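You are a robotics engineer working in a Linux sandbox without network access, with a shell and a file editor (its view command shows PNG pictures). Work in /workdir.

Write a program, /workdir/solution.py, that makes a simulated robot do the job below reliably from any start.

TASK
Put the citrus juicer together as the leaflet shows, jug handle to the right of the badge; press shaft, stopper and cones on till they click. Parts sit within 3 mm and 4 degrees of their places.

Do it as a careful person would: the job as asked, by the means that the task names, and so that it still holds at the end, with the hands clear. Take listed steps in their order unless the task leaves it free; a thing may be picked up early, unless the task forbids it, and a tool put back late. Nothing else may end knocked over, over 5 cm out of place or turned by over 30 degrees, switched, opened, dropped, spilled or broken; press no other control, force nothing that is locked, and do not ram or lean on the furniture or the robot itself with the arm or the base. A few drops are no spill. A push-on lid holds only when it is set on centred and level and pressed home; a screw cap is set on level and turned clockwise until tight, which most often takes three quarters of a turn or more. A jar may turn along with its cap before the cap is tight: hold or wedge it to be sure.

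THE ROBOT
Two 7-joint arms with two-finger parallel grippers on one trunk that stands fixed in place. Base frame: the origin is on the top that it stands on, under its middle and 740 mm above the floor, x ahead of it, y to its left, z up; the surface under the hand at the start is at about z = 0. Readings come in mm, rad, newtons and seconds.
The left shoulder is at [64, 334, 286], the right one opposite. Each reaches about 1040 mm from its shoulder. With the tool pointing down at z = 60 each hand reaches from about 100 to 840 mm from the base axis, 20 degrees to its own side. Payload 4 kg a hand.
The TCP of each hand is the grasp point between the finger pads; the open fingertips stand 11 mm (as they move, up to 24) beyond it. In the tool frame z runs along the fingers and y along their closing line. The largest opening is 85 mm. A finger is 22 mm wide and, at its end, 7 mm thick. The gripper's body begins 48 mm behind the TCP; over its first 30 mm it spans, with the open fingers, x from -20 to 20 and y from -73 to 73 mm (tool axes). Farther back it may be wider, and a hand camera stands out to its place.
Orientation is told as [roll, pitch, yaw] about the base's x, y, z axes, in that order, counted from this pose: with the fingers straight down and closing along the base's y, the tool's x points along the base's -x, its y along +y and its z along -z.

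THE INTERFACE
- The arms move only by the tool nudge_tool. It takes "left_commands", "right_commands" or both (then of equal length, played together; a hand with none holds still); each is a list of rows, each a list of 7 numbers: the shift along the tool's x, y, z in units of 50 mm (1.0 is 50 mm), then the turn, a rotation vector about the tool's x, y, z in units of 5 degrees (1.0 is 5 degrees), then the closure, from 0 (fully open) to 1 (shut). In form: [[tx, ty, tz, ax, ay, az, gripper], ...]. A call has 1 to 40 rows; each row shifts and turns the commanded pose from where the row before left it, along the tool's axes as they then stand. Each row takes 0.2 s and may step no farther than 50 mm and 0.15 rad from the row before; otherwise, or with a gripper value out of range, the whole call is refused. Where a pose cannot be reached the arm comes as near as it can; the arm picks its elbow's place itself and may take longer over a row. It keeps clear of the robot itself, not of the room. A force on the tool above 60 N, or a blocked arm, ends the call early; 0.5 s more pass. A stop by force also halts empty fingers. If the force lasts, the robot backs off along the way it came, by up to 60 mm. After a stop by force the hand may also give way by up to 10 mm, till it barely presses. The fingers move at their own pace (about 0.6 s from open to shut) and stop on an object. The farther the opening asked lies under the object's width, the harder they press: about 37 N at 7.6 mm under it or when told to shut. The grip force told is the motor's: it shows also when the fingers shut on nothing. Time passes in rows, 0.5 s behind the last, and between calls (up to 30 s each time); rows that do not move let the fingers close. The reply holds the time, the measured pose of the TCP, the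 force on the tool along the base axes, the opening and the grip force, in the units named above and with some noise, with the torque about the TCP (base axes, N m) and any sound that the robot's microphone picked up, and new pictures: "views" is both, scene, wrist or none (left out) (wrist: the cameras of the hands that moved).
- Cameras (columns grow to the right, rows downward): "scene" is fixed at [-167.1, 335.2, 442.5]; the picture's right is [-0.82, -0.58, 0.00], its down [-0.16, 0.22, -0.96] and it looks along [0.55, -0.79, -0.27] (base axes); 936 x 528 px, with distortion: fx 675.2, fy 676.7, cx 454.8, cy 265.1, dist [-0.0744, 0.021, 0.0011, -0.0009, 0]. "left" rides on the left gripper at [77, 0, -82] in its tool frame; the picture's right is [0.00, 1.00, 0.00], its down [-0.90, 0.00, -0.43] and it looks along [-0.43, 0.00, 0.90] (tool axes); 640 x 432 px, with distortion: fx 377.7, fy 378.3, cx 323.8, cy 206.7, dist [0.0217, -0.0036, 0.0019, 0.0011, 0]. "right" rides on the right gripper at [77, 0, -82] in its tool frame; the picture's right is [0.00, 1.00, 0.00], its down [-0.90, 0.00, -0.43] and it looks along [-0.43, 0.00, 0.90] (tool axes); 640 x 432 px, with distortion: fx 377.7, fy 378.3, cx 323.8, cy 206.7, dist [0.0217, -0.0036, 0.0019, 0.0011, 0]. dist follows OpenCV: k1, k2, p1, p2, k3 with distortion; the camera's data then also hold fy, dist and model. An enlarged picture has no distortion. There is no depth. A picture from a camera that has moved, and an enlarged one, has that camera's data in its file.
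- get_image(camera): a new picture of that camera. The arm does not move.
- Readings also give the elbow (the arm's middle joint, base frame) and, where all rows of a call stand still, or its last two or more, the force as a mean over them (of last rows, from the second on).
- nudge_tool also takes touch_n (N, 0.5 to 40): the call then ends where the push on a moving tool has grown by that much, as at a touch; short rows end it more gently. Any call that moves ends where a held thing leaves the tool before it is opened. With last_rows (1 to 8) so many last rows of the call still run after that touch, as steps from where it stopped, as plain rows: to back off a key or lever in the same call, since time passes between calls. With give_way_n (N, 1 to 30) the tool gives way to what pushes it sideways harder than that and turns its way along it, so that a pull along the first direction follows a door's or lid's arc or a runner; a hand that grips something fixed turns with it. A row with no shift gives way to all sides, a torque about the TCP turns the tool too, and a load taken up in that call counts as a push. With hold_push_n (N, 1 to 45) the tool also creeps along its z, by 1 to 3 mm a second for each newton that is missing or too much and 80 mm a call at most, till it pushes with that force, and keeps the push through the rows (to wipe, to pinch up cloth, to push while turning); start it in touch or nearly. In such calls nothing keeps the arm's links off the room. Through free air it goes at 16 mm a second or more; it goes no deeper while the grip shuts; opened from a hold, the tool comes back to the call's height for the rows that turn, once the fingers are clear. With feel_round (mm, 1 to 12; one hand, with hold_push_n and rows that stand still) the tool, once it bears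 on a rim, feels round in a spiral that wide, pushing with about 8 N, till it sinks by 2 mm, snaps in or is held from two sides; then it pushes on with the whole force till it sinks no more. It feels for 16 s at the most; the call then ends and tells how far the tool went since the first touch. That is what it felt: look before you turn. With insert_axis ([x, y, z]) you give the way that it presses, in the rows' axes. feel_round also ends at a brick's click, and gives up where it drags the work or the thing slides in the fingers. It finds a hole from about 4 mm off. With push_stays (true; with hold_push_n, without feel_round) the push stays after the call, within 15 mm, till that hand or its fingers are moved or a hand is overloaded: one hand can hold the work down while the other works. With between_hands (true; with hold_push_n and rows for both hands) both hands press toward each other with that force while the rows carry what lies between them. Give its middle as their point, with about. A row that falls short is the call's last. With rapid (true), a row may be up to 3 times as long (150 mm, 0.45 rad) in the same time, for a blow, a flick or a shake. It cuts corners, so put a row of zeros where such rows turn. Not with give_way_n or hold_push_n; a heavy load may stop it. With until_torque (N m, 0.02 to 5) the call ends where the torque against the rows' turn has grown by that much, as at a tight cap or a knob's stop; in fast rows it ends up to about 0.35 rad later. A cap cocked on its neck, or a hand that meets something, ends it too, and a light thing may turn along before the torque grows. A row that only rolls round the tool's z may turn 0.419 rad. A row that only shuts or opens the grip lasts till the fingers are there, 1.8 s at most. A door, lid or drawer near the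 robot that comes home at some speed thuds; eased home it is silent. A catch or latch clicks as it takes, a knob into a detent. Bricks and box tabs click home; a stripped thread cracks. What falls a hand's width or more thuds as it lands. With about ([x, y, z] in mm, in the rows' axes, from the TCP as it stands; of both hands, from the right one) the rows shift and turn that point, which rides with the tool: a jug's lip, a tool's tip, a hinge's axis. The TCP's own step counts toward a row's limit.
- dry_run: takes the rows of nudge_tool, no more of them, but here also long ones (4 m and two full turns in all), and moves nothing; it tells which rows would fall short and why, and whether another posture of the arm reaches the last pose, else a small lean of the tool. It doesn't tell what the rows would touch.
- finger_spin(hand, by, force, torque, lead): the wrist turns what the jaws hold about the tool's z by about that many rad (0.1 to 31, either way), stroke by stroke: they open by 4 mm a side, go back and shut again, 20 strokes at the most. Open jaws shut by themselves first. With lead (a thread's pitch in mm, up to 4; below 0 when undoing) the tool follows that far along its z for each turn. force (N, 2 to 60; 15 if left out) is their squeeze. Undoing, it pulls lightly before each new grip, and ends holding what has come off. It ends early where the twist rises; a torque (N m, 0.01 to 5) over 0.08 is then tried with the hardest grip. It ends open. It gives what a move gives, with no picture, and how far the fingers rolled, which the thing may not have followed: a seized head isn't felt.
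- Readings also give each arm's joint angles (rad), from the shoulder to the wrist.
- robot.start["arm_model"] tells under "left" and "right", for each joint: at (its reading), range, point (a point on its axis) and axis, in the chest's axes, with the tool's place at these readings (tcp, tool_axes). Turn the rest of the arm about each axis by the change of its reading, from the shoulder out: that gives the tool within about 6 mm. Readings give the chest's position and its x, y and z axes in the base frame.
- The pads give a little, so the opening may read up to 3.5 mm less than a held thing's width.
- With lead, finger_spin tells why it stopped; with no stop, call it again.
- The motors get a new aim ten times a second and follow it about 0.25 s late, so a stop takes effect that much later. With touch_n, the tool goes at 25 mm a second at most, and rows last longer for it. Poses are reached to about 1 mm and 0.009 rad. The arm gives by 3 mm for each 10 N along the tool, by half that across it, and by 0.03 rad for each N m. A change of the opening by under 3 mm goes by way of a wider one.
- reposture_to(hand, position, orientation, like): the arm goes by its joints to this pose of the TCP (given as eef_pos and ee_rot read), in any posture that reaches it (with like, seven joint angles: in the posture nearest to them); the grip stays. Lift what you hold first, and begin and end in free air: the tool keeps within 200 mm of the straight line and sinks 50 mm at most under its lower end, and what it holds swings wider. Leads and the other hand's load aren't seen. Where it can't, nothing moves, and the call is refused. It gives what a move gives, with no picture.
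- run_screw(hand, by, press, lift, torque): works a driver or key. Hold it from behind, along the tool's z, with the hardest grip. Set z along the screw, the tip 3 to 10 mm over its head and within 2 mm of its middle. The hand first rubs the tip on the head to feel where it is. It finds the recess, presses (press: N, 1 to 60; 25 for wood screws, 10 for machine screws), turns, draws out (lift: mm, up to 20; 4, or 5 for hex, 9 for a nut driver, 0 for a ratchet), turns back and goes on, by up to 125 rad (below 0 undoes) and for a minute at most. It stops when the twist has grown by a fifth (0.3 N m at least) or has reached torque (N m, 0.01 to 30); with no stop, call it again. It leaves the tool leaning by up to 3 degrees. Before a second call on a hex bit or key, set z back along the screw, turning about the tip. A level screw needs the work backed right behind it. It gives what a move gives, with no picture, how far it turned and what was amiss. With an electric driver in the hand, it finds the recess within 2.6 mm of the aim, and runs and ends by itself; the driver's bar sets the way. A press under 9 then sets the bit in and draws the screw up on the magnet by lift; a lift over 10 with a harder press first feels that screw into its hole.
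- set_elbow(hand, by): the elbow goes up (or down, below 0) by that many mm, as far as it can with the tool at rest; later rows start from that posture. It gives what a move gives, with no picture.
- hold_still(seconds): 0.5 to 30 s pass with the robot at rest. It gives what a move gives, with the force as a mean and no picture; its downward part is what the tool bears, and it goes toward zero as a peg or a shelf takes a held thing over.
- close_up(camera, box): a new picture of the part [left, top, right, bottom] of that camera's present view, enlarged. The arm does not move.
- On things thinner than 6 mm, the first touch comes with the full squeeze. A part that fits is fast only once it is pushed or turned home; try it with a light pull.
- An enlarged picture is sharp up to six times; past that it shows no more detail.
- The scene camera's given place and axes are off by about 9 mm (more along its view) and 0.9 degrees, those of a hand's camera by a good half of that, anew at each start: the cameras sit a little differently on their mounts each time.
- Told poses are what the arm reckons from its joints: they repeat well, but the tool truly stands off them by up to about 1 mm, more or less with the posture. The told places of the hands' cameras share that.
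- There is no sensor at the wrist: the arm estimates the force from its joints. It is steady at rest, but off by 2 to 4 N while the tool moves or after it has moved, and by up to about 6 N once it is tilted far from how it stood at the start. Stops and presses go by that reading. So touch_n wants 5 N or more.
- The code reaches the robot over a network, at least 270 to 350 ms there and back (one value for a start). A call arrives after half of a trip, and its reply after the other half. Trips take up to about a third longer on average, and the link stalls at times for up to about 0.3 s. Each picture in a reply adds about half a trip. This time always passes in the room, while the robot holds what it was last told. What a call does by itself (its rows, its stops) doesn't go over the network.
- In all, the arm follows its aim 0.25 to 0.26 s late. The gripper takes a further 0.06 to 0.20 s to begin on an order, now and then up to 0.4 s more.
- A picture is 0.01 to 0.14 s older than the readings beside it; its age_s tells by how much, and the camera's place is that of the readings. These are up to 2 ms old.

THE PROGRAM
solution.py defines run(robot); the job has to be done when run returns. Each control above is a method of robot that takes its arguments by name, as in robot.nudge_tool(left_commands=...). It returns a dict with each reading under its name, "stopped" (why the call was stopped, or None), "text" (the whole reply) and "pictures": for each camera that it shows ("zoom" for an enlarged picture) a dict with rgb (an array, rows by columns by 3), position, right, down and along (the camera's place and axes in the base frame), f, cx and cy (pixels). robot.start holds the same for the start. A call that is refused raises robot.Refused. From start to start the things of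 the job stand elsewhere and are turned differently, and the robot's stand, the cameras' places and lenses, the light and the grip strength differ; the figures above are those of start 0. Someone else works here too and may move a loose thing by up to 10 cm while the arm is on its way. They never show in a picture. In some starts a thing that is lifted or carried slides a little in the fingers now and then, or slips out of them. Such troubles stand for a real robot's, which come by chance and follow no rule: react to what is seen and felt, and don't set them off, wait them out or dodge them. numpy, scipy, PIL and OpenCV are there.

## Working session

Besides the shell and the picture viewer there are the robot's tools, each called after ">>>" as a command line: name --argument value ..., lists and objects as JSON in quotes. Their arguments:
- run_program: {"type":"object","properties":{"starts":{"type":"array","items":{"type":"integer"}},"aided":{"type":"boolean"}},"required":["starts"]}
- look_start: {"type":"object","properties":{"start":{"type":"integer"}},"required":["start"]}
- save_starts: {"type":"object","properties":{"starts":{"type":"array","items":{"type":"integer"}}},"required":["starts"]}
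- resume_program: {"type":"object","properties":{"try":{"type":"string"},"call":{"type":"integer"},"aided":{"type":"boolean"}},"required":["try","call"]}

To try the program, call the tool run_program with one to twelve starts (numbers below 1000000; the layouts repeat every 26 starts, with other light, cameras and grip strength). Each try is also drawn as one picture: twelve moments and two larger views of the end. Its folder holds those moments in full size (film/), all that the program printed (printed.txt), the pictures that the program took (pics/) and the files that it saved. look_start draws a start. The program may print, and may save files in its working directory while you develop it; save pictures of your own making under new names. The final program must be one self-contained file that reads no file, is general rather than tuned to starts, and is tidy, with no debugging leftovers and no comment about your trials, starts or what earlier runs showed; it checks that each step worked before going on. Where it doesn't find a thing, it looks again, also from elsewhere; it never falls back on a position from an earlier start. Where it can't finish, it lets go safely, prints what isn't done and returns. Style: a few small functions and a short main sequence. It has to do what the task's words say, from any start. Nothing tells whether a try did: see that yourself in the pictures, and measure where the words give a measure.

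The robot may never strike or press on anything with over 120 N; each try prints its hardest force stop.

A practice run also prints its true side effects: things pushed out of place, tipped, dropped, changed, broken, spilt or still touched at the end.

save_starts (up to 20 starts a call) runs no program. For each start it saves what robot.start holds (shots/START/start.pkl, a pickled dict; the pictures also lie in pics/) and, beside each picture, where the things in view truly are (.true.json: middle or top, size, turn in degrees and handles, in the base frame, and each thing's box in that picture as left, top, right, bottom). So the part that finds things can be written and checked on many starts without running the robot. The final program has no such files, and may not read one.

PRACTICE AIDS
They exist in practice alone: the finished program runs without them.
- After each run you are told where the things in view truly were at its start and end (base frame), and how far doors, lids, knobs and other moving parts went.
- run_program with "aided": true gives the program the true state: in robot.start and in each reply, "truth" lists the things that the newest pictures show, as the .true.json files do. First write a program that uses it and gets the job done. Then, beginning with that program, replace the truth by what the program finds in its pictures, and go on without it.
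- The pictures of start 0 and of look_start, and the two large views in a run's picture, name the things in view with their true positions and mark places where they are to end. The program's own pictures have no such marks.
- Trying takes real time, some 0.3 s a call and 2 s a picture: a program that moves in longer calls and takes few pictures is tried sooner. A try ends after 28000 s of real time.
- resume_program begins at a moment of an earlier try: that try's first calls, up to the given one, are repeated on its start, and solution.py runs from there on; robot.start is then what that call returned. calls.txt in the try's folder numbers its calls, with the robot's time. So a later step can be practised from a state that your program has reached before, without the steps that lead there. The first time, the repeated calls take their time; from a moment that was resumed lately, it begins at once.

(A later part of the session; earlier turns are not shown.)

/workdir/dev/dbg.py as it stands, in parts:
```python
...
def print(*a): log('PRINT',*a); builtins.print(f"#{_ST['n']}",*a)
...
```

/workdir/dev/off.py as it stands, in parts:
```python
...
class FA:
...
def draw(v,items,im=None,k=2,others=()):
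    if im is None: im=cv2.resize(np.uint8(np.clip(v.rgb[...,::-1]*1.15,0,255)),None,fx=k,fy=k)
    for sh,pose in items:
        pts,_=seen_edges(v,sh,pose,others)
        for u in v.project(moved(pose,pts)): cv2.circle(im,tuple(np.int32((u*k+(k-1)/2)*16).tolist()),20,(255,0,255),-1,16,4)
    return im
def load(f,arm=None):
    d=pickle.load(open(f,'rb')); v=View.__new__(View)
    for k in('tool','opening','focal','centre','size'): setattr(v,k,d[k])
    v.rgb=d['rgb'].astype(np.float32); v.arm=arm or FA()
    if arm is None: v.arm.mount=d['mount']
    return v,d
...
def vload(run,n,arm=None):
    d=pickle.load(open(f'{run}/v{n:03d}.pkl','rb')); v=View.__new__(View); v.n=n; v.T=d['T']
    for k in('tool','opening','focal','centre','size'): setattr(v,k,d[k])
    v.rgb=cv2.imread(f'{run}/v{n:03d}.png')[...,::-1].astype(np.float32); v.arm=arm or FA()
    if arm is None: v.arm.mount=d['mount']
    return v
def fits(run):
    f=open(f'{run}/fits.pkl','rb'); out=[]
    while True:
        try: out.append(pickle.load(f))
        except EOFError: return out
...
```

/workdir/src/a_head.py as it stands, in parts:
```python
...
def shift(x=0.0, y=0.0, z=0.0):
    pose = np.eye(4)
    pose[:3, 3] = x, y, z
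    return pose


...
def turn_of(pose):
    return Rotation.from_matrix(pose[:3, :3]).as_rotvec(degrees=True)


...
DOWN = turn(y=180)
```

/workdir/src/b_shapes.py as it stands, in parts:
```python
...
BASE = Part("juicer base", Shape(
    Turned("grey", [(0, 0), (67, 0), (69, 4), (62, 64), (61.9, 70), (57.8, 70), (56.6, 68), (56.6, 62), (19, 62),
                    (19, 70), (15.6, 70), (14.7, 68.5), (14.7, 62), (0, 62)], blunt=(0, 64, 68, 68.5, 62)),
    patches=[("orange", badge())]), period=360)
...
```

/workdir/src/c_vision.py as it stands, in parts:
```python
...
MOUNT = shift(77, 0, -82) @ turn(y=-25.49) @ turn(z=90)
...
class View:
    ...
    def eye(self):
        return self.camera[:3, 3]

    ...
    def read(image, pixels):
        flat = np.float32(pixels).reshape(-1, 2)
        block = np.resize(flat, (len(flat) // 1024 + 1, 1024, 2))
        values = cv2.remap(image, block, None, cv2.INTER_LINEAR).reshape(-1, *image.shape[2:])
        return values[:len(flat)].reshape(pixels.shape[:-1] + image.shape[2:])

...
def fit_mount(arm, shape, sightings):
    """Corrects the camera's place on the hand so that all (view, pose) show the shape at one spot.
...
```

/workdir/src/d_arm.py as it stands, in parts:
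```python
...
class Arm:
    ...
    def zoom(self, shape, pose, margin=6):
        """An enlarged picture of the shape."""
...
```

```bash
cd /workdir && cat src/f_find.py src/g_job.py
```

```text
# ---------------------------------------------------------------- finding things

TABLE = grid(np.arange(-150, 800, 6), span(1300, 6))
NEARBY = grid(span(9, 0.75), span(9, 0.75))


def sweep(arm, reach):
    """Pictures all round, from high above the hand's starting place."""
    poses = [arm.aloft(arm.bearing(arm.home), yaw, reach) for yaw in range(36, 360, 72)]
    for pose in poses[::-1] if arm.posture(poses[0])[6] * arm.joints[6] < 0 else poses:
        arm.travel(pose)
        yield arm.look()


def take_stock(bench, views, parts, spots):
    """Notes where among the spots the views show these parts. The clearest finds claim their places first."""
    wood, seen = share_of(views, "wood", spots + (0, 0, 8))
    finds = [(score, part, pose) for part in parts
             for pose, score in search(views, part.shape.core, shift(), spots[seen - wood > 0.5])]
    taken = {part: pose for part, pose in bench.places.items() if part not in parts}
    for score, part, pose in sorted(finds, key=lambda find: -find[0]):
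        gaps = [gap_between(part.shape.core.drums(pose), other.shape.drums(place)) for other, place in taken.items()]
        if score > 0.42 and part not in taken and min(gaps, default=0) > -10:
            taken[part] = bench.places[part] = facing(views, part.shape, pose)[0] if part.period else pose
    return all(part in taken for part in parts)


def spots_near(bench, pose, reach):
    return bench.open_spots(TABLE[norm(TABLE[:, :2] - pose[:2, 3], axis=1) < reach])


def kit_spots(bench):
    return bench.open_spots(TABLE[np.abs(moved(inv(bench.leaflet), TABLE)[:, 1]) < KIT_REACH])


def hunt(bench, part):
    """Looks for a part: first round the place where it was last, then from spot after spot over the kit."""
    last = bench.places.pop(part, None)
    rounds = [] if last is None else [(last[:3, 3] * (1, 1, 0), spots_near(bench, last, 200))]
    rounds += [(point, kit_spots(bench)) for point in moved(bench.leaflet, grid((-280, -120), (0, 280, -280)))]
    views = []
    for point, spots in rounds:
        views.append(bench.look_at(point, 460))
        if take_stock(bench, views, [part], spots):
            return
    raise Setback(f"the {part.name} is nowhere to be seen")


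def measure(bench, part):
    """Refines the part's place with an enlarged picture, and gives that picture."""
    view = bench.arm.zoom(part.shape, bench.places[part])
    pose, support = track(view, part.shape, bench.places[part], NEARBY, (2, 2, 0, 0, 0, 2 * bool(part.period)))
    if support < 0.55:
        raise Setback(f"the {part.name} is not where it was")
    bench.places[part] = pose
    return view


def calibration_poses(bench, arm, part):
    """Poses from which the camera sees the part from all sides, near and far."""
    top = shift(*bench.places[part][:2, 3], part.shape.top) @ turn(z=arm.bearing(bench.places[part]))
    poses = [top @ turn(z=yaw) @ DOWN @ shift(x, y, -z) for yaw, x, y, z in (
        (40, 0, 0, 50), (80, 0, 70, 170), (140, 0, -25, 50), (180, -60, -50, 170), (220, 0, 25, 50), (280, 0, -70, 170), (320, 0, 0, 50))]
    return [pose for pose in poses if bench.ranked([(0, arm, [pose])], 120)]


def calibrate(bench, arm):
    """Works out how the camera sits on the hand."""
    choices = {part: calibration_poses(bench, arm, part) for part in bench.places}
    part = max(choices, key=lambda part: len(choices[part]) + part.shape.core.radius / 30 - (part is COVER))
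    shape, place, sightings = part.shape.core, bench.places[part], []
    for pose in choices[part]:
        bench.go(arm, pose)
        view = arm.zoom(shape, place, 15)
        sightings.append((view, track(view, shape, place, grid(span(27, 1), span(27, 1)), (3, 3, 5, 0.5, 0.5, 0))[0]))
    if fit_mount(arm, shape, sightings) > 0.6:
        arm.mount = MOUNT
        hunt(bench, part)
        raise Setback("the camera's pictures do not agree")


def find_badge(bench):
    """Measures how the base is turned, from the side of its badge."""
    for _ in range(5):
        place = bench.places[bench.juicer]
        view = bench.look_at(moved(place, (0, -35, 45)), 290, [bench.arm], side=heading(-place[:, 1]))
        turned, score = facing([view], BASE.shape, place)
        bench.places[bench.juicer] = turned if score > 0.3 else place @ turn(z=100)
        if score > 0.6 and unit(moved(inv(turned), view.eye)[:2])[1] < -0.8:
            return measure(bench, bench.juicer)
    raise Setback("the badge is nowhere to be seen")


def survey(bench):
    """Finds the juicer's base, the leaflet, the walls and the parts."""
    views = []
    for reach in (320, 430):
        views += [view for arm in bench.arms for view in sweep(arm, reach)]
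        if take_stock(bench, views, [bench.juicer], TABLE):
            bench.leaflet, score = find_leaflet(views, bench.places[bench.juicer])
            if score > 0.76:
                break
    else:
        raise Setback("the juicer's base or its leaflet is nowhere to be seen")
    bench.note_table(views)
    take_stock(bench, views, STEPS, kit_spots(bench))
    for arm in bench.arms:
        bench.choose_home(arm)
    bench.arm, first = sorted(bench.arms, key=lambda arm: -abs(np.log(arm.distance(bench.places[bench.juicer]) / 390)))
    calibrate(bench, first)
    take_stock(bench, views, [bench.juicer] + STEPS, kit_spots(bench))
    find_badge(bench)
    bench.juicer_seen_by = first
    for part in STEPS:
        if part not in bench.places:
            hunt(bench, part)


# ---------------------------------------------------------------- handling the parts

def grasps(part, place, arm, tilts):
    """Ways to take the part, as (tilt, pose of the tool in the part's frame)."""
    outward = arm.bearing(place) - heading(place[:, 0])
    for tilt, yaw in product(tilts, outward + np.arange(0, 360, 15)):
        if part is not WIPER or abs(wrapped(yaw, 180)) < 33:
            height = part.tips + 11 * np.abs(turn(y=tilt)[2, :3]).sum()
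            yield tilt, turn(z=yaw) @ shift(0, part.rim, height) @ DOWN @ turn(y=tilt) @ shift(z=11 - fingertips(part.width))


def approach(part, tool):
    """The poses from which the hand looks at the part, hovers over it and grips it."""
    depth = part.shape.top - part.tips
    return [tool @ shift(z=-depth - back) for back in (130, 15, -depth)]


def insertions(bench, part, arm, hold):
    """The arm's ways to bring the part, held like this, onto the juicer; the best first."""
    seats = [bench.places[bench.juicer] @ shift(*part.seat) @ turn(z=yaw) for yaw in np.arange(0, 360, part.period or 20)]
    options = [(0, arm, [shift(z=part.entry + 25) @ seat @ inv(hold), seat @ inv(hold)], seat) for seat in seats
               if not part.rim or (inv(bench.places[bench.juicer]) @ seat @ inv(hold))[0, 3] > -30]
    return bench.ranked(options, part.width + 15, [bench.juicer, part])


def free_places(bench, part, arms):
    """Open places on the table that one of these arms reaches with ease, the nearest first."""
    places = [shift(*spot) for spot in moved(bench.leaflet, grid(np.arange(bench.front + 120, 0, 30), span(360, 30)))]
    things, footprint = bench.things([part]), np.array([[0, 0, 30, part.shape.radius, 30]])
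    places = [place for place in places if any(290 < arm.distance(place) < 640 for arm in arms)
              and gap_between(footprint + np.r_[place[:3, 3], 0, 0], things) > 35]
    return sorted(places, key=lambda place: norm(place[:2, 3] - bench.places[part][:2, 3]))


def set_down_poses(bench, part, arm, hold, arms):
    """Where the arm can stand the part, held like this, on the table for one of these arms."""
    for place in free_places(bench, part, arms):
        poses = [place @ turn(z=arm.bearing(place) + yaw - heading(inv(hold)[:, 1])) for yaw in range(0, 360, 30)]
        options = [(0, arm, approach(part, pose @ inv(hold)) + [shift(z=40) @ pose @ inv(hold)], pose) for pose in poses]
        yield from (pose for *_, pose in bench.ranked(options, part.width + 20, [part])[:1])


def pickups(bench, part, place, tilts):
    """The (arm, grasp) by which the part can be taken from the place, the best first."""
    options = [(abs(tilt), arm, approach(part, place @ grasp), grasp)
               for arm in bench.arms for tilt, grasp in grasps(part, place, arm, tilts)]
    return [(arm, grasp) for _, arm, _, grasp in bench.ranked(options, part.width + 20, [part])]


def direct_way(bench, part, place):
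    """The (arm, grasp) that takes the part from the place straight onto the juicer, or None."""
    return next(((arm, grasp) for arm, grasp in pickups(bench, part, place, [0]) if insertions(bench, part, arm, inv(grasp))), None)


def plan(bench, part):
    """The arm and the grasp for the part; and a place on the table, if it has to be taken anew from there."""
    if way := direct_way(bench, part, bench.places[part]):
        return *way, None
    fitters = [arm for arm in bench.arms
               if any(insertions(bench, part, arm, inv(grasp)) for _, grasp in grasps(part, shift(), arm, [0]))]
    for arm, grasp in pickups(bench, part, bench.places[part], (0, -12, 12, -24, 24, -36, 36, 48)):
        for stopover in set_down_poses(bench, part, arm, inv(grasp), fitters):
            if direct_way(bench, part, stopover):
                return arm, grasp, stopover
    raise Setback(f"the {part.name} is out of reach")


def pick(bench, part, arm, grasp):
    planned = bench.places[part] @ grasp
    bench.go(arm, approach(part, planned)[0])
    if not take_stock(bench, [arm.look()], [part], spots_near(bench, bench.places[part], 130)):
        hunt(bench, part)
    if not is_near(planned, bench.places[part] @ grasp, 20, 20):
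        raise Setback(f"the {part.name} has moved")
    measure(bench, part)
    arm.grip(part.width + 20)
    arm.slide(approach(part, bench.places[part] @ grasp)[1], step=5, touch_n=12)
    measure(bench, part)
    arm.slide(bench.places[part] @ grasp, step=5, touch_n=10)
    if not is_near(arm.pose, bench.places[part] @ grasp, 2.5, 2):
        raise Setback(f"the fingers do not get round the {part.name}")
    arm.grip(0)
    if not max(part.width - 4, 1) < arm.opening < part.width + 3:
        raise Setback(f"the fingers missed the {part.name}")
    arm.load, arm.hold = part, inv(grasp)
    arm.hold = inv(measure(bench, part).tool) @ bench.places[part]
    check_hold(arm)
    arm.slide(arm.raised(arm.aim, arm.aim[2, 3] + 40), step=10)


def check_hold(arm):
    part = arm.load
    if arm.opening < max(part.width - 4, 1):
        raise Setback(f"the {part.name} has slipped out")
    view = arm.zoom(part.shape, arm.pose @ arm.hold)
    pose, support = fit(view, part.shape, view.tool @ arm.hold, view.tool @ shift(z=15), (2, 1, 2, 3, 3, 3))
    return inv(view.tool) @ pose


def release(arm):
    part = arm.load
    arm.slide(shift(z=GIVE * max(arm.force[2], 0)) @ arm.aim)
    arm.grip(part.width + 12)
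    arm.load = None
    arm.slide(approach(part, arm.aim)[1], step=10)


def set_down(bench, arm, place):
    tool = place @ inv(arm.hold)
    bench.go(arm, shift(z=40) @ tool)
    check_hold(arm)
    arm.slide(shift(z=-6) @ tool, step=3, rest=0, touch_n=7)
    bench.places[arm.load] = place
    release(arm)


def insert(bench, arm):
    part = arm.load
    _, _, (above, target), seat = insertions(bench, part, arm, arm.hold)[0]
    bench.go(arm, above)
    check_hold(arm)
    arm.slide(shift(z=part.entry + 8) @ target)
    heard = arm.slide(shift(z=-8) @ target, step=3, rest=0, touch_n=8)["text"]
    if arm.pose[2, 3] - target[2, 3] > 3:
        heard += arm.play(np.zeros((5, 6)), hold_push_n=10, feel_round=4)["text"]
    if part.clicks and "snap" not in heard:
        heard += arm.play(np.zeros((8, 6)), hold_push_n=25)["text"]
    if abs(arm.pose[2, 3] - target[2, 3]) > 4 or part.clicks and "snap" not in heard:
        raise Setback(f"the {part.name} does not go home")
    release(arm)
    return seat


def look_at_juicer(bench, arm):
    bench.look_at(moved(bench.places[bench.juicer], (0, 0, bench.juicer.shape.top)), 230, [arm])
    bench.juicer_seen_by = arm
    return measure(bench, bench.juicer)


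def add_part(bench, part):
    for _ in range(8):
        try:
            arm, grasp, stopover = plan(bench, part)
            if arm.mount is MOUNT:
                calibrate(bench, arm)
            if stopover is None and bench.juicer_seen_by is not arm:
                look_at_juicer(bench, arm)
            pick(bench, part, arm, grasp)
            if stopover is not None:
                set_down(bench, arm, stopover)
                continue
            seat = insert(bench, arm)
            del bench.places[part]
            before, bench.juicer.shape = bench.juicer.shape, bench.juicer.shape.topped(part.shape, shift(*part.seat))
            view = look_at_juicer(bench, arm)
            fit(view, part.shape, seat, seat, (2, 2, 3, 2, 2, 3 * bool(part.period)), [(before, bench.places[bench.juicer])])
            return
        except Setback as why:
            print(why)
            if bench.arm.load: 
                raise


def run(robot):
    bench = Bench(robot)
    survey(bench)
    for part in STEPS:
        add_part(bench, part)
    bench.go(bench.arm, bench.arm.home)
```

```bash
cd /workdir && cat dev/dbg.py dev/off.py dev/t7.py dev/t5.py dev/mk.sh
```

```text
# ---- development wrappers (not part of the final program)
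import pickle, time, sys, builtins, traceback
np.set_printoptions(suppress=True,precision=1,linewidth=220)
TR={}; _LOG=[]; _ST={'n':0,'depth':0}; _F=[]
def log(*a):
    if not _F: _F.append(open('log.txt','w'))
    builtins.print(' '*_ST['depth'],*a,file=_F[0],flush=True)
def print(*a): log('PRINT',*a); builtins.print(f"#{_ST['n']}",*a)
class Spy:
    def __init__(s,r): s._r=r; s.start=r.start; s.Refused=r.Refused; s._t(r.start)
    def _t(s,rep):
        for t in rep.get('truth') or []:
            o=TR.get(t['name']); TR[t['name']]=t
            if o and t['name']!=_ST.get('held') and (norm(np.subtract(o['centre'],t['centre']))>4 or abs(o['tilt']-t['tilt'])>5): log('TRUTH moved',t['name'],o['centre'],o['yaw'],'->',t['centre'],t['yaw'],t['tilt'])
            if t['name']==_ST.get('held') and _ST.get('open'): _ST['held']=None
    def __getattr__(s,k):
        f=getattr(s._r,k)
        def g(**a):
            _ST['n']+=1
            try: rep=f(**a)
            except s.Refused as e: log('REFUSED',k,e); raise
            s._t(rep)
            h=a.get('hand') or ('left' if 'left_commands' in a else 'right' if 'right_commands' in a else None)
            if h and h+'_eef_pos' in rep:
                if h+'_commands' in a:
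                    _ST['open']=a[h+'_commands'][-1][6]<1
                    if not _ST['open']: _ST['held']=_ST.get('part')
                opt={x:y for x,y in a.items() if x not in('left_commands','right_commands','hand','position','orientation','like')}
                extra=[l for l in rep['text'].split('\n') if not l.startswith(('time','left_','right_','chest','left joints','right joints'))]
                if 'like' in a and np.abs(np.subtract(a['like'],rep[h+'_joint angles'])).max()>.3: extra.append(f"POSTURE {np.round(a['like'],2).tolist()} {rep[h+'_joint angles']}")
                log(f"#{_ST['n']} t{rep['time']:.0f} {k[:3]} {h[0]}",rep[h+'_eef_pos'],np.degrees(rep[h+'_ee_rot']),'F',rep[h+'_ft_force'],'w',rep[h+'_width'],rep[h+'_gripper_force'],opt or '',[e.replace('the force on the tool changed by as much as was asked; the commanded pose now lies on the row\'s line, as far along as the tool got','TOUCH') for e in extra] or '')
            return rep
        return g
def tr(name):
    t=TR.get(name); return t and (t['centre'],t['yaw'],t['tilt'],t.get('foot_top_z'))
def ps(p): return f'{p[:3,3]} {turn_of(p)}'
def shape_name(sh):
    return next((p.name for p in STEPS if sh in(p.shape,p.shape.core)),'juicer base')
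_vinit=View.__init__
def _v(self,picture,arm):
    _vinit(self,picture,arm); self.n=_ST['n']
    d={k:x for k,x in self.__dict__.items() if k in('tool','opening','focal','centre','size')}
    pickle.dump(dict(d,mount=arm.mount,side=arm.side,T=dict(TR),wide='dist' in picture),open(f'v{self.n:03d}.pkl','wb'))
    cv2.imwrite(f'v{self.n:03d}.png',np.uint8(np.round(self.rgb[...,::-1])))
View.__init__=_v
def _wrap(name,show=None,owner=None):
    f=getattr(owner,name) if owner else globals().get(name)
    if f is None: return
    def g(*a,**k):
        if not show:
            log('>',name,*[x.name if isinstance(x,Part) else x.side for x in a if isinstance(x,(Part,Arm))]); _ST['depth']+=1
            if name=='add_part': _ST['part']=a[1].name
        t=time.process_time()
        try: r=f(*a,**k)
        finally:
            if not show: _ST['depth']-=1
        if show: log(name,show(r,*a,**k),'(%.1fs)'%(time.process_time()-t))
        return r
    if owner: setattr(owner,name,g)
    else: globals()[name]=g
def _fit(r,view,shape,pose,frame,spread,others=()):
    pickle.dump((view.n,shape_name(shape),len(shape.solids),pose,r[0],frame,spread,view.arm.mount),open('fits.pkl','ab'))
    return f'v{view.n} {shape_name(shape)} {ps(r[0])} d {ps(inv(pose)@r[0])} sup {r[1]:.2f} e {edge_match(view,shape,r[0],np.zeros((1,3)),others)[0]:.2f} T {tr(shape_name(shape))}'
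_wrap('fit',_fit)
def _search(r,views,shape,pose,*a):
    t=TR.get(shape_name(shape))
    return f'v{views[-1].n} {shape_name(shape)} '+' | '.join(f"{p[:2,3]} {s:.2f} err {norm(p[:2,3]-t['centre'][:2]) if t else -1:.0f}" for p,s in sorted(r,key=lambda x:-x[1])[:2])
_wrap('search',_search)
_wrap('facing',lambda r,views,shape,*a:f'{heading(r[0][:,0]):.1f} {r[1]:.2f} T {tr(shape_name(shape))}')
_wrap('fit_mount',lambda r,arm,shape,s:f'{arm.side} {shape_name(shape)} {len(s)} views res {r:.2f} {(inv(MOUNT)@arm.mount)[:3,3]} {turn_of(inv(MOUNT)@arm.mount).round(2).tolist()}')
_wrap('find_leaflet',lambda r,*a:f"{ps(r[0]@shift(96.5))} {r[1]:.2f} T {tr('juicer leaflet')}")
_wrap('plan',lambda r,b,p:f"{r[0].side} tilt {180-lean_of(r[1]):.0f} r {r[0].distance(b.places[p]):.0f} stopover {None if r[2] is None else r[2][:2,3]}")
_wrap('note_table',lambda r,b,*a:f'{b.front} {b.back} {b.right}',Bench)
_wrap('choose_home',lambda r,b,a:f'{a.side} {a.bearing(a.home):.0f}',Bench)
for _n in 'add_part hunt calibrate find_badge pick check_hold set_down insert look_at_juicer release recover'.split(): _wrap(_n)
_run=run
def run(robot):
    t=time.process_time()
    try: _run(Spy(robot))
    except Exception as e: log(traceback.format_exc()); print('CRASH',repr(e))
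    log('cpu %.0f'%(time.process_time()-t))
    b=TR.get('juicer base')
    if b:
        B=shift(*b['centre'][:2])@turn(z=b['yaw']); bad=[]
        for p in STEPS:
            t=TR.get(p.name)
            if not t: continue
            d=moved(inv(B),t['centre'])-p.seat-(5.7*(p is JUG),0,p.shape.top/2); y=wrapped(t['yaw']-b['yaw'],p.period) if p.period else 0
            log('END',p.name,d,y,t['tilt'])
            if norm(d)>2.5 or abs(y)>2 or t['tilt']>2: bad.append(p.name.split()[-1]+f' {norm(d):.1f} {y:.0f} {t["tilt"]}')
        print('BAD' if bad else 'ALL GOOD',bad[:2])
import glob,pickle,time,sys,os
for _f in sorted(glob.glob('/workdir/src/[a-y]_*.py')): exec(compile(open(_f).read(),_f,'exec'))
np.set_printoptions(suppress=True,precision=2,linewidth=200)
class FA:
    def __init__(s): s.mount=MOUNT
def mkview(p,L,h,arm=None):
    a=arm or FA(); T=np.eye(4); T[:3,:3]=Rotation.from_euler('xyz',L[h+'_ee_rot']).as_matrix(); T=shift(*L[h+'_eef_pos'])@T@DOWN
    a.pose=T;a.opening=L[h+'_width']; return View(p,a)
def survey(f):
    out,T=pickle.load(open(f,'rb')); A={'left':FA(),'right':FA()}
    return [mkview(p,L,h,A[h]) for h,p,L in out],T
def draw(v,items,im=None,k=2,others=()):
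    if im is None: im=cv2.resize(np.uint8(np.clip(v.rgb[...,::-1]*1.15,0,255)),None,fx=k,fy=k)
    for sh,pose in items:
        pts,_=seen_edges(v,sh,pose,others)
        for u in v.project(moved(pose,pts)): cv2.circle(im,tuple(np.int32((u*k+(k-1)/2)*16).tolist()),20,(255,0,255),-1,16,4)
    return im
def load(f,arm=None):
    d=pickle.load(open(f,'rb')); v=View.__new__(View)
    for k in('tool','opening','focal','centre','size'): setattr(v,k,d[k])
    v.rgb=d['rgb'].astype(np.float32); v.arm=arm or FA()
    if arm is None: v.arm.mount=d['mount']
    return v,d
_m=np.load('/workdir/dev/m1.npy'); MT1=MOUNT@shift(*_m[:3])@turn(*np.degrees(_m[3:]/200))
def old(f):
    p=pickle.load(open(f,'rb')); a=FA(); a.mount=MT1
    return mkview(p,p['last'],'right',a),p
def vload(run,n,arm=None):
    d=pickle.load(open(f'{run}/v{n:03d}.pkl','rb')); v=View.__new__(View); v.n=n; v.T=d['T']
    for k in('tool','opening','focal','centre','size'): setattr(v,k,d[k])
    v.rgb=cv2.imread(f'{run}/v{n:03d}.png')[...,::-1].astype(np.float32); v.arm=arm or FA()
    if arm is None: v.arm.mount=d['mount']
    return v
def fits(run):
    f=open(f'{run}/fits.pkl','rb'); out=[]
    while True:
        try: out.append(pickle.load(f))
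        except EOFError: return out
PARTS={p.name:p for p in [BASE]+STEPS}
exec(open('dev/off.py').read())
run='runs/012_start1'; a=FA()
S=[(vload(run,f[0],a),f[4]) for f in fits(run)[:7]]
_ls=least_squares
def least_squares(*a,**k):
    r=_ls(*a,**k); print(r.x,r.cost,r.nfev,r.message); return r
for v,p in S:
    pr=match_edges(v,BASE.shape.core,p,.8); print(len(pr[0]),np.abs(misfit(v,p,*pr[:3])).mean(),v.scale(p[:3,3]))
print(fit_mount(a,BASE.shape.core,S))
exec(open('dev/off.py').read())
class R: pass
for f in sorted(glob.glob('runs/009_*/survey.pkl')):
    vs,T=survey(f); t0=time.time(); r=R(); r.start=pickle.load(open(f"shots/{f.split('start')[1].split('/')[0]}/start.pkl",'rb'))
    b=Bench(r); ok=take_stock(b,vs,[b.juicer],TABLE); t1=time.time()
    b.leaflet,s=find_leaflet(vs,b.places[b.juicer]); t2=time.time(); b.note_table(vs); take_stock(b,vs,STEPS,kit_spots(b))
    for a in b.arms: b.choose_home(a)
    tr=T.get('juicer leaflet',dict(centre=[629,-660],yaw=-90)); d=inv(shift(*tr['centre'][:2])@turn(z=tr['yaw']+90)@shift(-96.5))@b.leaflet
    print(f[9:16],ok,'%.2f'%s,d[:2,3],'%.1f'%heading(d[:,0]),b.front,b.back,b.right,[round(a.bearing(a.home)) for a in b.arms],'%.1f %.1f %.1f'%(t1-t0,t2-t1,time.time()-t2),
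      [(round(norm(b.places[p][:2,3]-T[p.name]['centre'][:2])),)+((round(wrapped(heading(b.places[p][:,0])-T[p.name]['yaw'],p.period)),) if p.period else ()) if p in b.places else None for p in [b.juicer]+STEPS])
    o='';t0=time.time()
    for p in STEPS:
        if p not in b.places: b.places[p]=shift(*T[p.name]['centre'][:2]) if p.name in T else shift(343,-1061)
    for p in STEPS:
        for _ in range(3):
            try: a,g,st=plan(b,p)
            except Setback as e: o+=str(e); break
            b.arm=a; o+=f" {a.side[0]}{180-lean_of(g):.0f}@{a.distance(b.places[p]):.0f}"
            if st is None: break
            if len(sys.argv)>1:
                for A in b.arms:
                    rs=[(min(b.clearance(A.drums(A.posture(P),p.width+20),b.obstacles(A,[p])) if A.posture(P) is not None else -99 for P in approach(p,b.places[p]@G)),len(insertions(b,p,A,inv(G)))) for t,G in grasps(b,p,A) if t==0]; print("   ",p.name,A.side,[(round(x),n) for x,n in rs][::2])
            o+=f'>{norm(st[:2,3]-b.places[p][:2,3]):.0f}>'; b.places[p]=st
        del b.places[p]; b.juicer.shape=b.juicer.shape.topped(p.shape,shift(*p.seat)); o+=' |'
    print('    ',o,'%.1f'%(time.time()-t0))
#!/bin/bash
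# builds solution.py from src + the given development files
cd /workdir; cat src/[a-y]_*.py "$@" > solution.py; python -m py_compile solution.py
```

```bash
cd /workdir && python dev/t7.py; cat runs/012_start1/log.txt | cut -c1-260 | sed -n 1,70p
```

```text
273 0.7149537857879311 2.0808748867672633
289 0.7377714495002079 2.2165320574562255
251 0.6718880932874778 2.0863183317967438
204 1.134144305812846 3.2339241618069656
253 0.7154924842535213 2.129409356490269
282 0.7492213407225242 2.2384818579196186
270 0.6889284583181025 2.0821566027920353
[ 2.02  1.77  1.08  0.74 -0.44  0.41 -0.22  1.01 -0.13] 92.29191503587826 8 `ftol` termination condition is satisfied.
[ 1.46  3.28 -0.74  1.12 -0.27  0.09  0.88  0.42  0.94] 2794.411715022134 58 `ftol` termination condition is satisfied.
3.1465824813295136
 #1 t2 rep l [315.4, 137.4, 430.4] [ 0.2  0.  -0.9] F [-1.2, -0.5, -1.6] w 85.2 0.1  
 #3 t7 rep l [315.5, 137.5, 429.8] [ 0.2 -0.1 70.9] F [-0.1, -1.8, -1.7] w 85.2 0.1  
 #5 t12 rep l [315.5, 137.0, 429.9] [  0.2  -0.1 142.9] F [-0.7, 0.4, -2.6] w 85.2 0.0  
 #7 t17 rep l [315.3, 136.8, 430.4] [   0.2    0.  -145.2] F [0.2, -2.1, -2.5] w 85.2 0.1  
 #9 t22 rep l [315.3, 137.0, 429.9] [  0.2   0.3 -72.9] F [-1.5, 0.5, -1.5] w 85.2 0.1  
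 #11 t28 rep r [378.8, -301.3, 429.7] [  0.    0.2 -30.8] F [1.3, 1.2, -0.3] w 85.2 0.1  
 #13 t33 rep r [378.9, -301.4, 429.7] [  -0.2    0.  -102.8] F [-1.2, 1.0, -0.1] w 85.2 0.1  
 #15 t38 rep r [378.8, -301.3, 429.5] [   0.1    0.1 -174.6] F [0.1, -0.5, 0.2] w 85.2 0.0  
 #17 t43 rep r [378.5, -300.6, 429.8] [ -0.1   0.  113.4] F [-1.4, -0.9, -0.2] w 85.2 0.1  
 #19 t48 rep r [378.7, -301.4, 430.0] [ 0.1 -0.1 41.4] F [0.7, 0.4, 0.3] w 85.2 0.1  
 search v20 juicer base [ 270. -178.] 0.90 err 3 | [262.5  23. ] 0.43 err 200 (1.2s)
 facing -108.3 0.25 T ([273.0, -177.0, 35.0], -115.0, 0, [0.0, 70.0]) (0.6s)
 find_leaflet [ 630.6 -162.7    0. ] [ 0.  0. -0.] 0.91 T ([629.0, -160.0, 133.0], -90.0, 0, [0.0, 265.0]) (0.9s)
 note_table -590 190 -540 (0.0s)
 search v20 drive shaft [306.  207.5] 0.71 err 4 | [ 483.  -515.5] 0.19 err 748 (0.4s)
 search v20 juice jug [ 220.5 -458.5] 0.62 err 6 | [258.  26.] 0.56 err 482 (0.5s)
 search v20 spout stopper [459.  77.] 0.85 err 3 | [ 199.5 -374.5] 0.20 err 523 (0.2s)
 search v20 fine juice sieve [249.  23.] 0.86 err 3 | [ 438.  -365.5] 0.59 err 429 (0.5s)
 search v20 pulp strainer [457.5 189.5] 0.76 err 6 | [496.5 197. ] 0.08 err 40 (0.3s)
 search v20 pulp wiper [ 430.5 -166. ] 0.65 err 5 | [ 432. -169.] 0.47 err 2 (0.2s)
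 search v20 small reamer cone [420.  -32.5] 0.81 err 4 | [429. -37.] 0.53 err 9 (0.3s)
 search v20 large reamer cone [ 483. -529.] 0.91 err 6 | [298.5 218. ] 0.21 err 773 (0.3s)
 search v20 dust cover [ 444. -373.] 0.75 err 7 | [420.  168.5] 0.03 err 546 (0.6s)
 facing -83.3 0.51 T ([434.0, -170.0, 8.0], -83.0, 0, [0.0, 16.0]) (0.2s)
 facing 98.3 1.00 T ([217.0, -454.0, 35.0], 96.0, 0, [0.0, 70.0]) (0.0s)
 choose_home left 68 (0.0s)
 choose_home right -45 (0.0s)
 > calibrate left
  #21 t64 rep r [287.4, -555.9, 429.9] [  0.   -0.2 134.9] F [1.6, -1.4, -1.1] w 85.2 0.1  ['POSTURE [-0.78, 0.02, -0.0, 1.45, -0.0, 1.68, -0.0] [-0.419, 0.01, 0.375, 1.456, -0.005, 1.677, 0.009]']
  #22 t79 rep l [269.7, -177.6, 119.8] [ -0.1   0.2 -27.4] F [-0.8, 0.1, 0.9] w 85.2 0.1  
  fit v23 juicer base [ 271.9 -179.7   -0.5] [  -0.2    0.2 -108.3] d [-0.3 -0.2 -0.5] [-0.2 -0.   0. ] sup 0.78 e 0.73 T ([273.0, -177.0, 35.0], -115.0, 0, [0.0, 70.0]) (0.1s)
  #24 t83 rep l [255.1, -109.6, 240.1] [-0.3  0.1 12.6] F [-0.1, -2.4, -2.4] w 85.2 0.0  
  fit v25 juicer base [ 274.5 -178.     2.5] [   0.2    0.4 -108.3] d [-1.1  0.2  2.5] [-0.1  0.3  0. ] sup 0.79 e 0.84 T ([273.0, -177.0, 35.0], -115.0, 0, [0.0, 70.0]) (0.1s)
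  #26 t88 rep l [294.2, -185.2, 120.0] [ 0.1 -0.2 72.3] F [-0.3, -0.7, -0.7] w 85.2 0.0  
  fit v27 juicer base [ 270.5 -177.9    0.8] [  -0.3    0.1 -108.3] d [ 0.1 -0.5  0.8] [-0.3 -0.2  0. ] sup 0.72 e 0.72 T ([273.0, -177.0, 35.0], -115.0, 0, [0.0, 70.0]) (0.1s)
  #28 t91 rep l [293.1, -103.2, 240.5] [  0.1   0.  112.6] F [0.3, -0.7, -1.5] w 85.2 0.2  
  fit v29 juicer base [ 273.  -176.2    1.8] [   0.6    0.1 -108.3] d [-0.8 -0.2  1.8] [0.2 0.5 0. ] sup 0.76 e 0.77 T ([273.0, -177.0, 35.0], -115.0, 0, [0.0, 70.0]) (0.1s)
  #30 t95 rep l [258.6, -199.9, 120.2] [  0.    0.2 152.5] F [-0.5, 0.5, -1.5] w 85.2 0.1  
  fit v31 juicer base [ 274.4 -179.8    1.1] [   0.    -0.4 -108.3] d [0.6 0.7 1.1] [ 0.3 -0.2  0. ] sup 0.74 e 0.73 T ([273.0, -177.0, 35.0], -115.0, 0, [0.0, 70.0]) (0.1s)
  #32 t100 rep l [232.8, -119.1, 239.7] [   0.     0.  -147.6] F [0.2, -0.5, -1.4] w 85.2 0.0  
  fit v33 juicer base [ 272.4 -179.6    0.1] [   0.7   -0.4 -108.3] d [0.5 0.6 0.1] [0.6 0.3 0. ] sup 0.77 e 0.80 T ([273.0, -177.0, 35.0], -115.0, 0, [0.0, 70.0]) (0.1s)
  #34 t104 rep l [269.9, -177.9, 120.1] [  -0.1    0.1 -107.6] F [0.2, -0.3, 0.9] w 85.2 0.0  
  fit v35 juicer base [ 269.5 -178.4    0.8] [   0.3    0.1 -108.3] d [-0.7  0.3  0.8] [0.1 0.3 0. ] sup 0.76 e 0.73 T ([273.0, -177.0, 35.0], -115.0, 0, [0.0, 70.0]) (0.1s)
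  fit_mount left juicer base 7 views res 3.14 [ 1.5  3.3 -0.8] [1.13, -0.29, 0.1] (0.4s)
  > hunt juicer base
   #36 t107 rep l [267.1, -111.8, 355.6] [  0.2  -0.1 -87.4] F [1.3, -1.2, -1.6] w 85.2 0.1  
   search v37 juicer base [ 271.5 -182.5] 0.94 err 6 | [262.5 -22. ] 0.09 err 155 (0.1s)
   facing -146.1 0.16 T ([273.0, -177.0, 35.0], -115.0, 0, [0.0, 70.0]) (0.1s)
 Traceback (most recent call last):
  File "solution.py", line 1094, in run
    try: _run(Spy(robot))
         ~~~~^^^^^^^^^^^^
  File "solution.py", line 1011, in run
    survey(bench)
    ~~~~~~^^^^^^^
  File "solution.py", line 837, in survey
    calibrate(bench, first)
    ~~~~~~~~~^^^^^^^^^^^^^^
  File "solution.py", line 1069, in g
    try: r=f(*a,**k)
           ~^^^^^^^^
  File "solution.py", line 806, in calibrate
    raise Setback("the camera's pictures do not agree")
<run_path>.Setback: the camera's pictures do not agree

 PRINT CRASH Setback("the camera's pictures do not agree")
 cpu 10
 END drive shaft [-365.2 -135.   -62. ] 0 0
 END juice jug [269.   66.3 -62. ] -149.0 0
 END spout stopper [-234.5   62.2 -120. ] 0 0
```

```bash
cd /workdir && ls runs/012_start1/ runs/012_start1/pics | head -80; cat > dev/t7.py <<'E'
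exec(open('dev/off.py').read())
import json
run='runs/012_start1'; a=FA()
S=[(vload(run,f[0],a),f[4]) for f in fits(run)[:7]]
for v,p in S: print(v.n,v.eye,v.focal,v.centre,v.size,turn_of(v.tool@DOWN))
for f in sorted(glob.glob(run+'/pics/*.json'))[10:19]: print(f[-16:],open(f).read().replace('\n','').replace(' ','')[:420])
E
python dev/t7.py
```

```text
runs/012_start1/:
calls.txt
film
film.png
fits.pkl
log.txt
pics
printed.txt
solution.py
v002.pkl
v002.png
v004.pkl
v004.png
v006.pkl
v006.png
v008.pkl
v008.png
v010.pkl
v010.png
v012.pkl
v012.png
v014.pkl
v014.png
v016.pkl
v016.png
v018.pkl
v018.png
v020.pkl
v020.png
v023.pkl
v023.png
v025.pkl
v025.png
v027.pkl
v027.png
v029.pkl
v029.png
v031.pkl
v031.png
v033.pkl
v033.png
v035.pkl
v035.png
v037.pkl
v037.png

runs/012_start1/pics:
000_left.json
000_left.png
000_right.json
000_right.png
000_scene.json
000_scene.png
002_left.json
002_left.png
005_left.json
005_left.png
008_left.json
008_left.png
011_left.json
011_left.png
014_left.json
014_left.png
017_right.json
017_right.png
020_right.json
020_right.png
023_right.json
023_right.png
026_right.json
026_right.png
029_right.json
029_right.png
034_zoom.json
034_zoom.png
036_zoom.json
036_zoom.png
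039_zoom.json
039_zoom.png
041_zoom.json
23 [ 201.52 -142.23  201.98] [451.8 451.8] [320.1 226. ] [640 435] [ -0.06   0.15 -27.32]
25 [ 179.89 -126.11  322.1 ] [717.4 717.4] [503.9 356.9] [640 435] [-0.22 -0.02 12.61]
27 [ 270.87 -258.87  201.74] [447.4 447.4] [248.7 230.6] [640 435] [ 0.2  -0.11 72.33]
29 [ 322.74 -174.28  322.49] [960.4 960.4] [116.7 523.1] [640 435] [  0.04   0.04 112.58]
31 [ 326.63 -235.28  202.49] [453.1 453.1] [395.7 226.6] [640 435] [ -0.29   0.07 152.52]
33 [297.67 -77.79 321.78] [723.4 723.4] [131.7 356.2] [640 435] [   0.09    0.   -147.53]
35 [ 293.19 -104.72  202.29] [448.2 448.2] [320.6 227.7] [640 435] [   0.07    0.18 -107.56]
s/023_right.json {"position":[455.9,-293.8,510.1],"right":[0.0956,-0.9954,0.0007],"down":[-0.8993,-0.086,0.4288],"along":[-0.4268,-0.0416,-0.9034],"f":377.7,"cx":323.8,"cy":206.7,"fy":378.3,"dist":[0.0217,-0.0036,0.0019,0.0011,0],"model":"radial","age_s":0.092}
s/026_right.json {"position":[409.6,-371.0,510.3],"right":[-0.9172,-0.3985,-0.0017],"down":[-0.3604,0.8276,0.4304],"along":[-0.1701,0.3954,-0.9027],"f":377.7,"cx":323.8,"cy":206.7,"fy":378.3,"dist":[0.0217,-0.0036,0.0019,0.0011,0],"model":"radial","age_s":0.078}
s/029_right.json {"position":[321.5,-352.2,510.2],"right":[-0.6621,0.7493,0.0009],"down":[0.6757,0.5966,0.4331],"along":[0.324,0.2874,-0.9014],"f":377.7,"cx":323.8,"cy":206.7,"fy":378.3,"dist":[0.0217,-0.0036,0.0019,0.0011,0],"model":"radial","age_s":0.07}
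cs/034_zoom.json {"position":[201.5,-142.3,201.9],"right":[0.459,0.8884,-0.0016],"down":[0.8032,-0.4141,0.4282],"along":[0.3798,-0.1979,-0.9036],"f":451.8,"cx":320.1,"cy":226.0,"age_s":0.066}
cs/036_zoom.json {"position":[179.1,-126.0,321.8],"right":[-0.2183,0.9759,-0.0038],"down":[0.8805,0.1987,0.4302],"along":[0.4207,0.0906,-0.9026],"f":717.4,"cx":503.9,"cy":356.9,"age_s":0.073}
cs/039_zoom.json {"position":[270.4,-258.7,201.7],"right":[-0.9528,0.3035,0.0015],"down":[0.2742,0.8585,0.4334],"along":[0.1302,0.4134,-0.9013],"f":447.4,"cx":248.7,"cy":230.6,"age_s":0.065}
cs/041_zoom.json {"position":[322.3,-174.4,322.0],"right":[-0.9234,-0.384,0.0009],"down":[-0.3462,0.8336,0.4305],"along":[-0.166,0.3972,-0.9026],"f":960.4,"cx":116.7,"cy":523.1,"age_s":0.074}
cs/044_zoom.json {"position":[326.3,-235.4,202.1],"right":[-0.4614,-0.8872,0.0],"down":[-0.8023,0.4172,0.4269],"along":[-0.3787,0.197,-0.9043],"f":453.1,"cx":395.7,"cy":226.6,"age_s":0.075}
cs/046_zoom.json {"position":[297.1,-77.8,321.4],"right":[0.5369,-0.8437,0.0003],"down":[-0.762,-0.4849,0.4294],"along":[-0.3621,-0.2307,-0.9031],"f":723.4,"cx":131.7,"cy":356.2,"age_s":0.083}
```

```bash
cd /workdir && cat > dev/t7.py <<'E'
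exec(open('dev/off.py').read())
import json
for s in range(0,8):
    S=pickle.load(open(f'shots/{s}/start.pkl','rb'))
    for h in('left','right'):
        p=S['pictures'][h]; T=np.eye(4); T[:3,:3]=Rotation.from_euler('xyz',S[h+'_ee_rot']).as_matrix(); T=shift(*S[h+'_eef_pos'])@T@DOWN
        C=shift(*p['position']); C[:3,:3]=np.c_[p['right'],p['down'],p['along']]; M=inv(T)@C
        print(s,h[0],M[:3,3],turn_of(inv(MOUNT)@M),p['f'],p['cx'],end=' | ')
    print()
run='runs/012_start1'; a=FA()
S=[(vload(run,f[0],a),f[4]) for f in fits(run)[:7]]
for (v,p),f in zip(S,sorted(glob.glob(run+'/pics/*zoom.json'))):
    j=json.load(open(f)); v.tool[:3,3]+=np.array(j['position'])-v.eye
ims=[draw(v,[(BASE.shape.core,p)],k=1) for v,p in S]
cv2.imwrite('dev/v.png',np.vstack([np.hstack(ims[:2]),np.hstack(ims[2:4])]))
print(fit_mount(a,BASE.shape.core,S))
E
python dev/t7.py
```

```text
0 l [ 77.2   -0.15 -81.4 ] [0.1  0.05 0.02] 377.7 323.8 | 0 r [ 76.7    0.59 -80.6 ] [0.03 0.1  0.06] 377.7 323.8 | 
1 l [ 77.3    0.39 -81.9 ] [-0.08  0.1  -0.04] 377.7 323.8 | 1 r [ 76.36   0.12 -80.55] [-0.09 -0.01 -0.07] 377.7 323.8 | 
2 l [ 77.34  -0.33 -81.45] [ 0.03 -0.06  0.09] 377.7 323.8 | 2 r [ 76.14   0.8  -80.35] [ 0.11 -0.04  0.01] 377.7 323.8 | 
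3 l [ 77.42  -0.45 -81.58] [-0.18 -0.06  0.06] 377.7 323.8 | 3 r [ 77.04   1.11 -79.97] [-0.11 -0.01  0.16] 377.7 323.8 | 
4 l [ 76.6   0.6 -81.8] [-0.08 -0.01  0.  ] 377.7 323.8 | 4 r [ 77.16  -1.08 -80.04] [-0.09 -0.07 -0.03] 377.7 323.8 | 
5 l [ 76.9   -0.05 -81.5 ] [-0.03  0.09 -0.02] 377.7 323.8 | 5 r [ 76.1   0.  -80.3] [-0.03 -0.01  0.02] 377.7 323.8 | 
6 l [ 76.8    0.35 -81.7 ] [-0.08  0.05  0.03] 377.7 323.8 | 6 r [ 77.24  -0.8  -80.35] [-0.08  0.04  0.04] 377.7 323.8 | 
7 l [ 76.6  -0.2 -81.7] [0.   0.03 0.05] 377.7 323.8 | 7 r [ 77.5    0.45 -80.6 ] [0.03 0.1  0.08] 377.7 323.8 | 
4.919376526067421
```

View /workdir/dev/v.png

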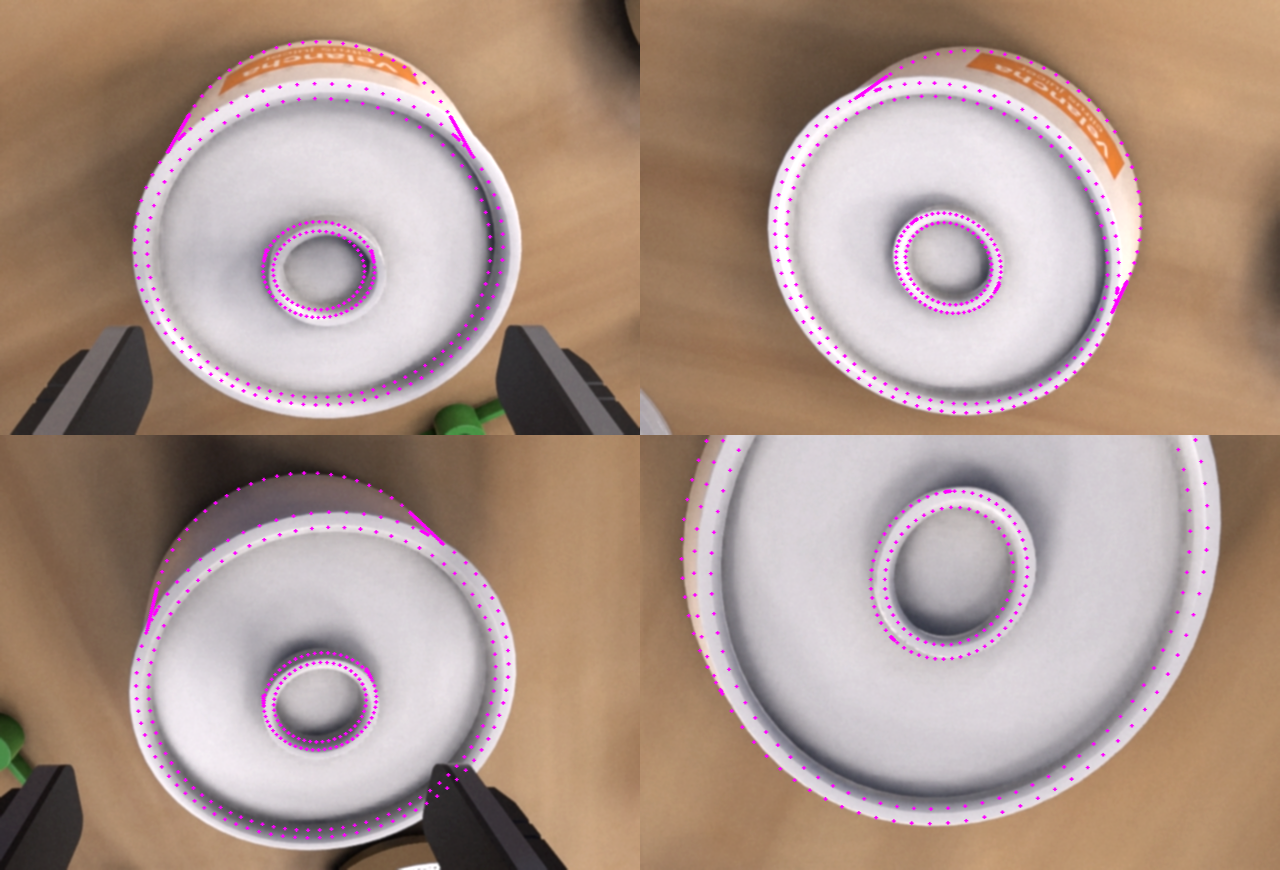

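```bash
cd /workdir && ls runs | tr '\n' ' '; ls runs/011_start1 | head -20 | tr '\n' ' '; cat > dev/t8.py <<'E'
exec(open('dev/off.py').read())
for f in sorted(glob.glob('runs/011_start1/*.pkl'))[::3]:
    p=pickle.load(open(f,'rb'))
    if 'last' not in p: continue
    S=p['last'];h='right'
    T=np.eye(4); T[:3,:3]=Rotation.from_euler('xyz',S[h+'_ee_rot']).as_matrix(); T=shift(*S[h+'_eef_pos'])@T@DOWN
    C=shift(*p['position']); C[:3,:3]=np.c_[p['right'],p['down'],p['along']]; M=inv(T)@C
    print(f[-22:],S[h+'_eef_pos'],round(np.degrees(S[h+'_ee_rot'][2])),M[:3,3],turn_of(inv(MOUNT)@M))
E
python dev/t8.py
```

```text
002_start1 004_start1 005_start1 006_start1 007_start1 008_start1 009_start0 009_start11 009_start14 009_start17 009_start2 009_start3 009_start5 009_start7 009_start8 009_start9 010_start1 011_start1 012_start1 012_start11 0a.pkl 0a.png 0a_d.png 0b.png 0b2.png 0b2_d.png 0b_d.png 0c.pkl 0c.png 0c_d.png 0d.png 0d_d.png 0e.png 0e_d.png 0f.png 0f_d.png 0g.pkl 0g.png 0g_d.png 1a.pkl 
```

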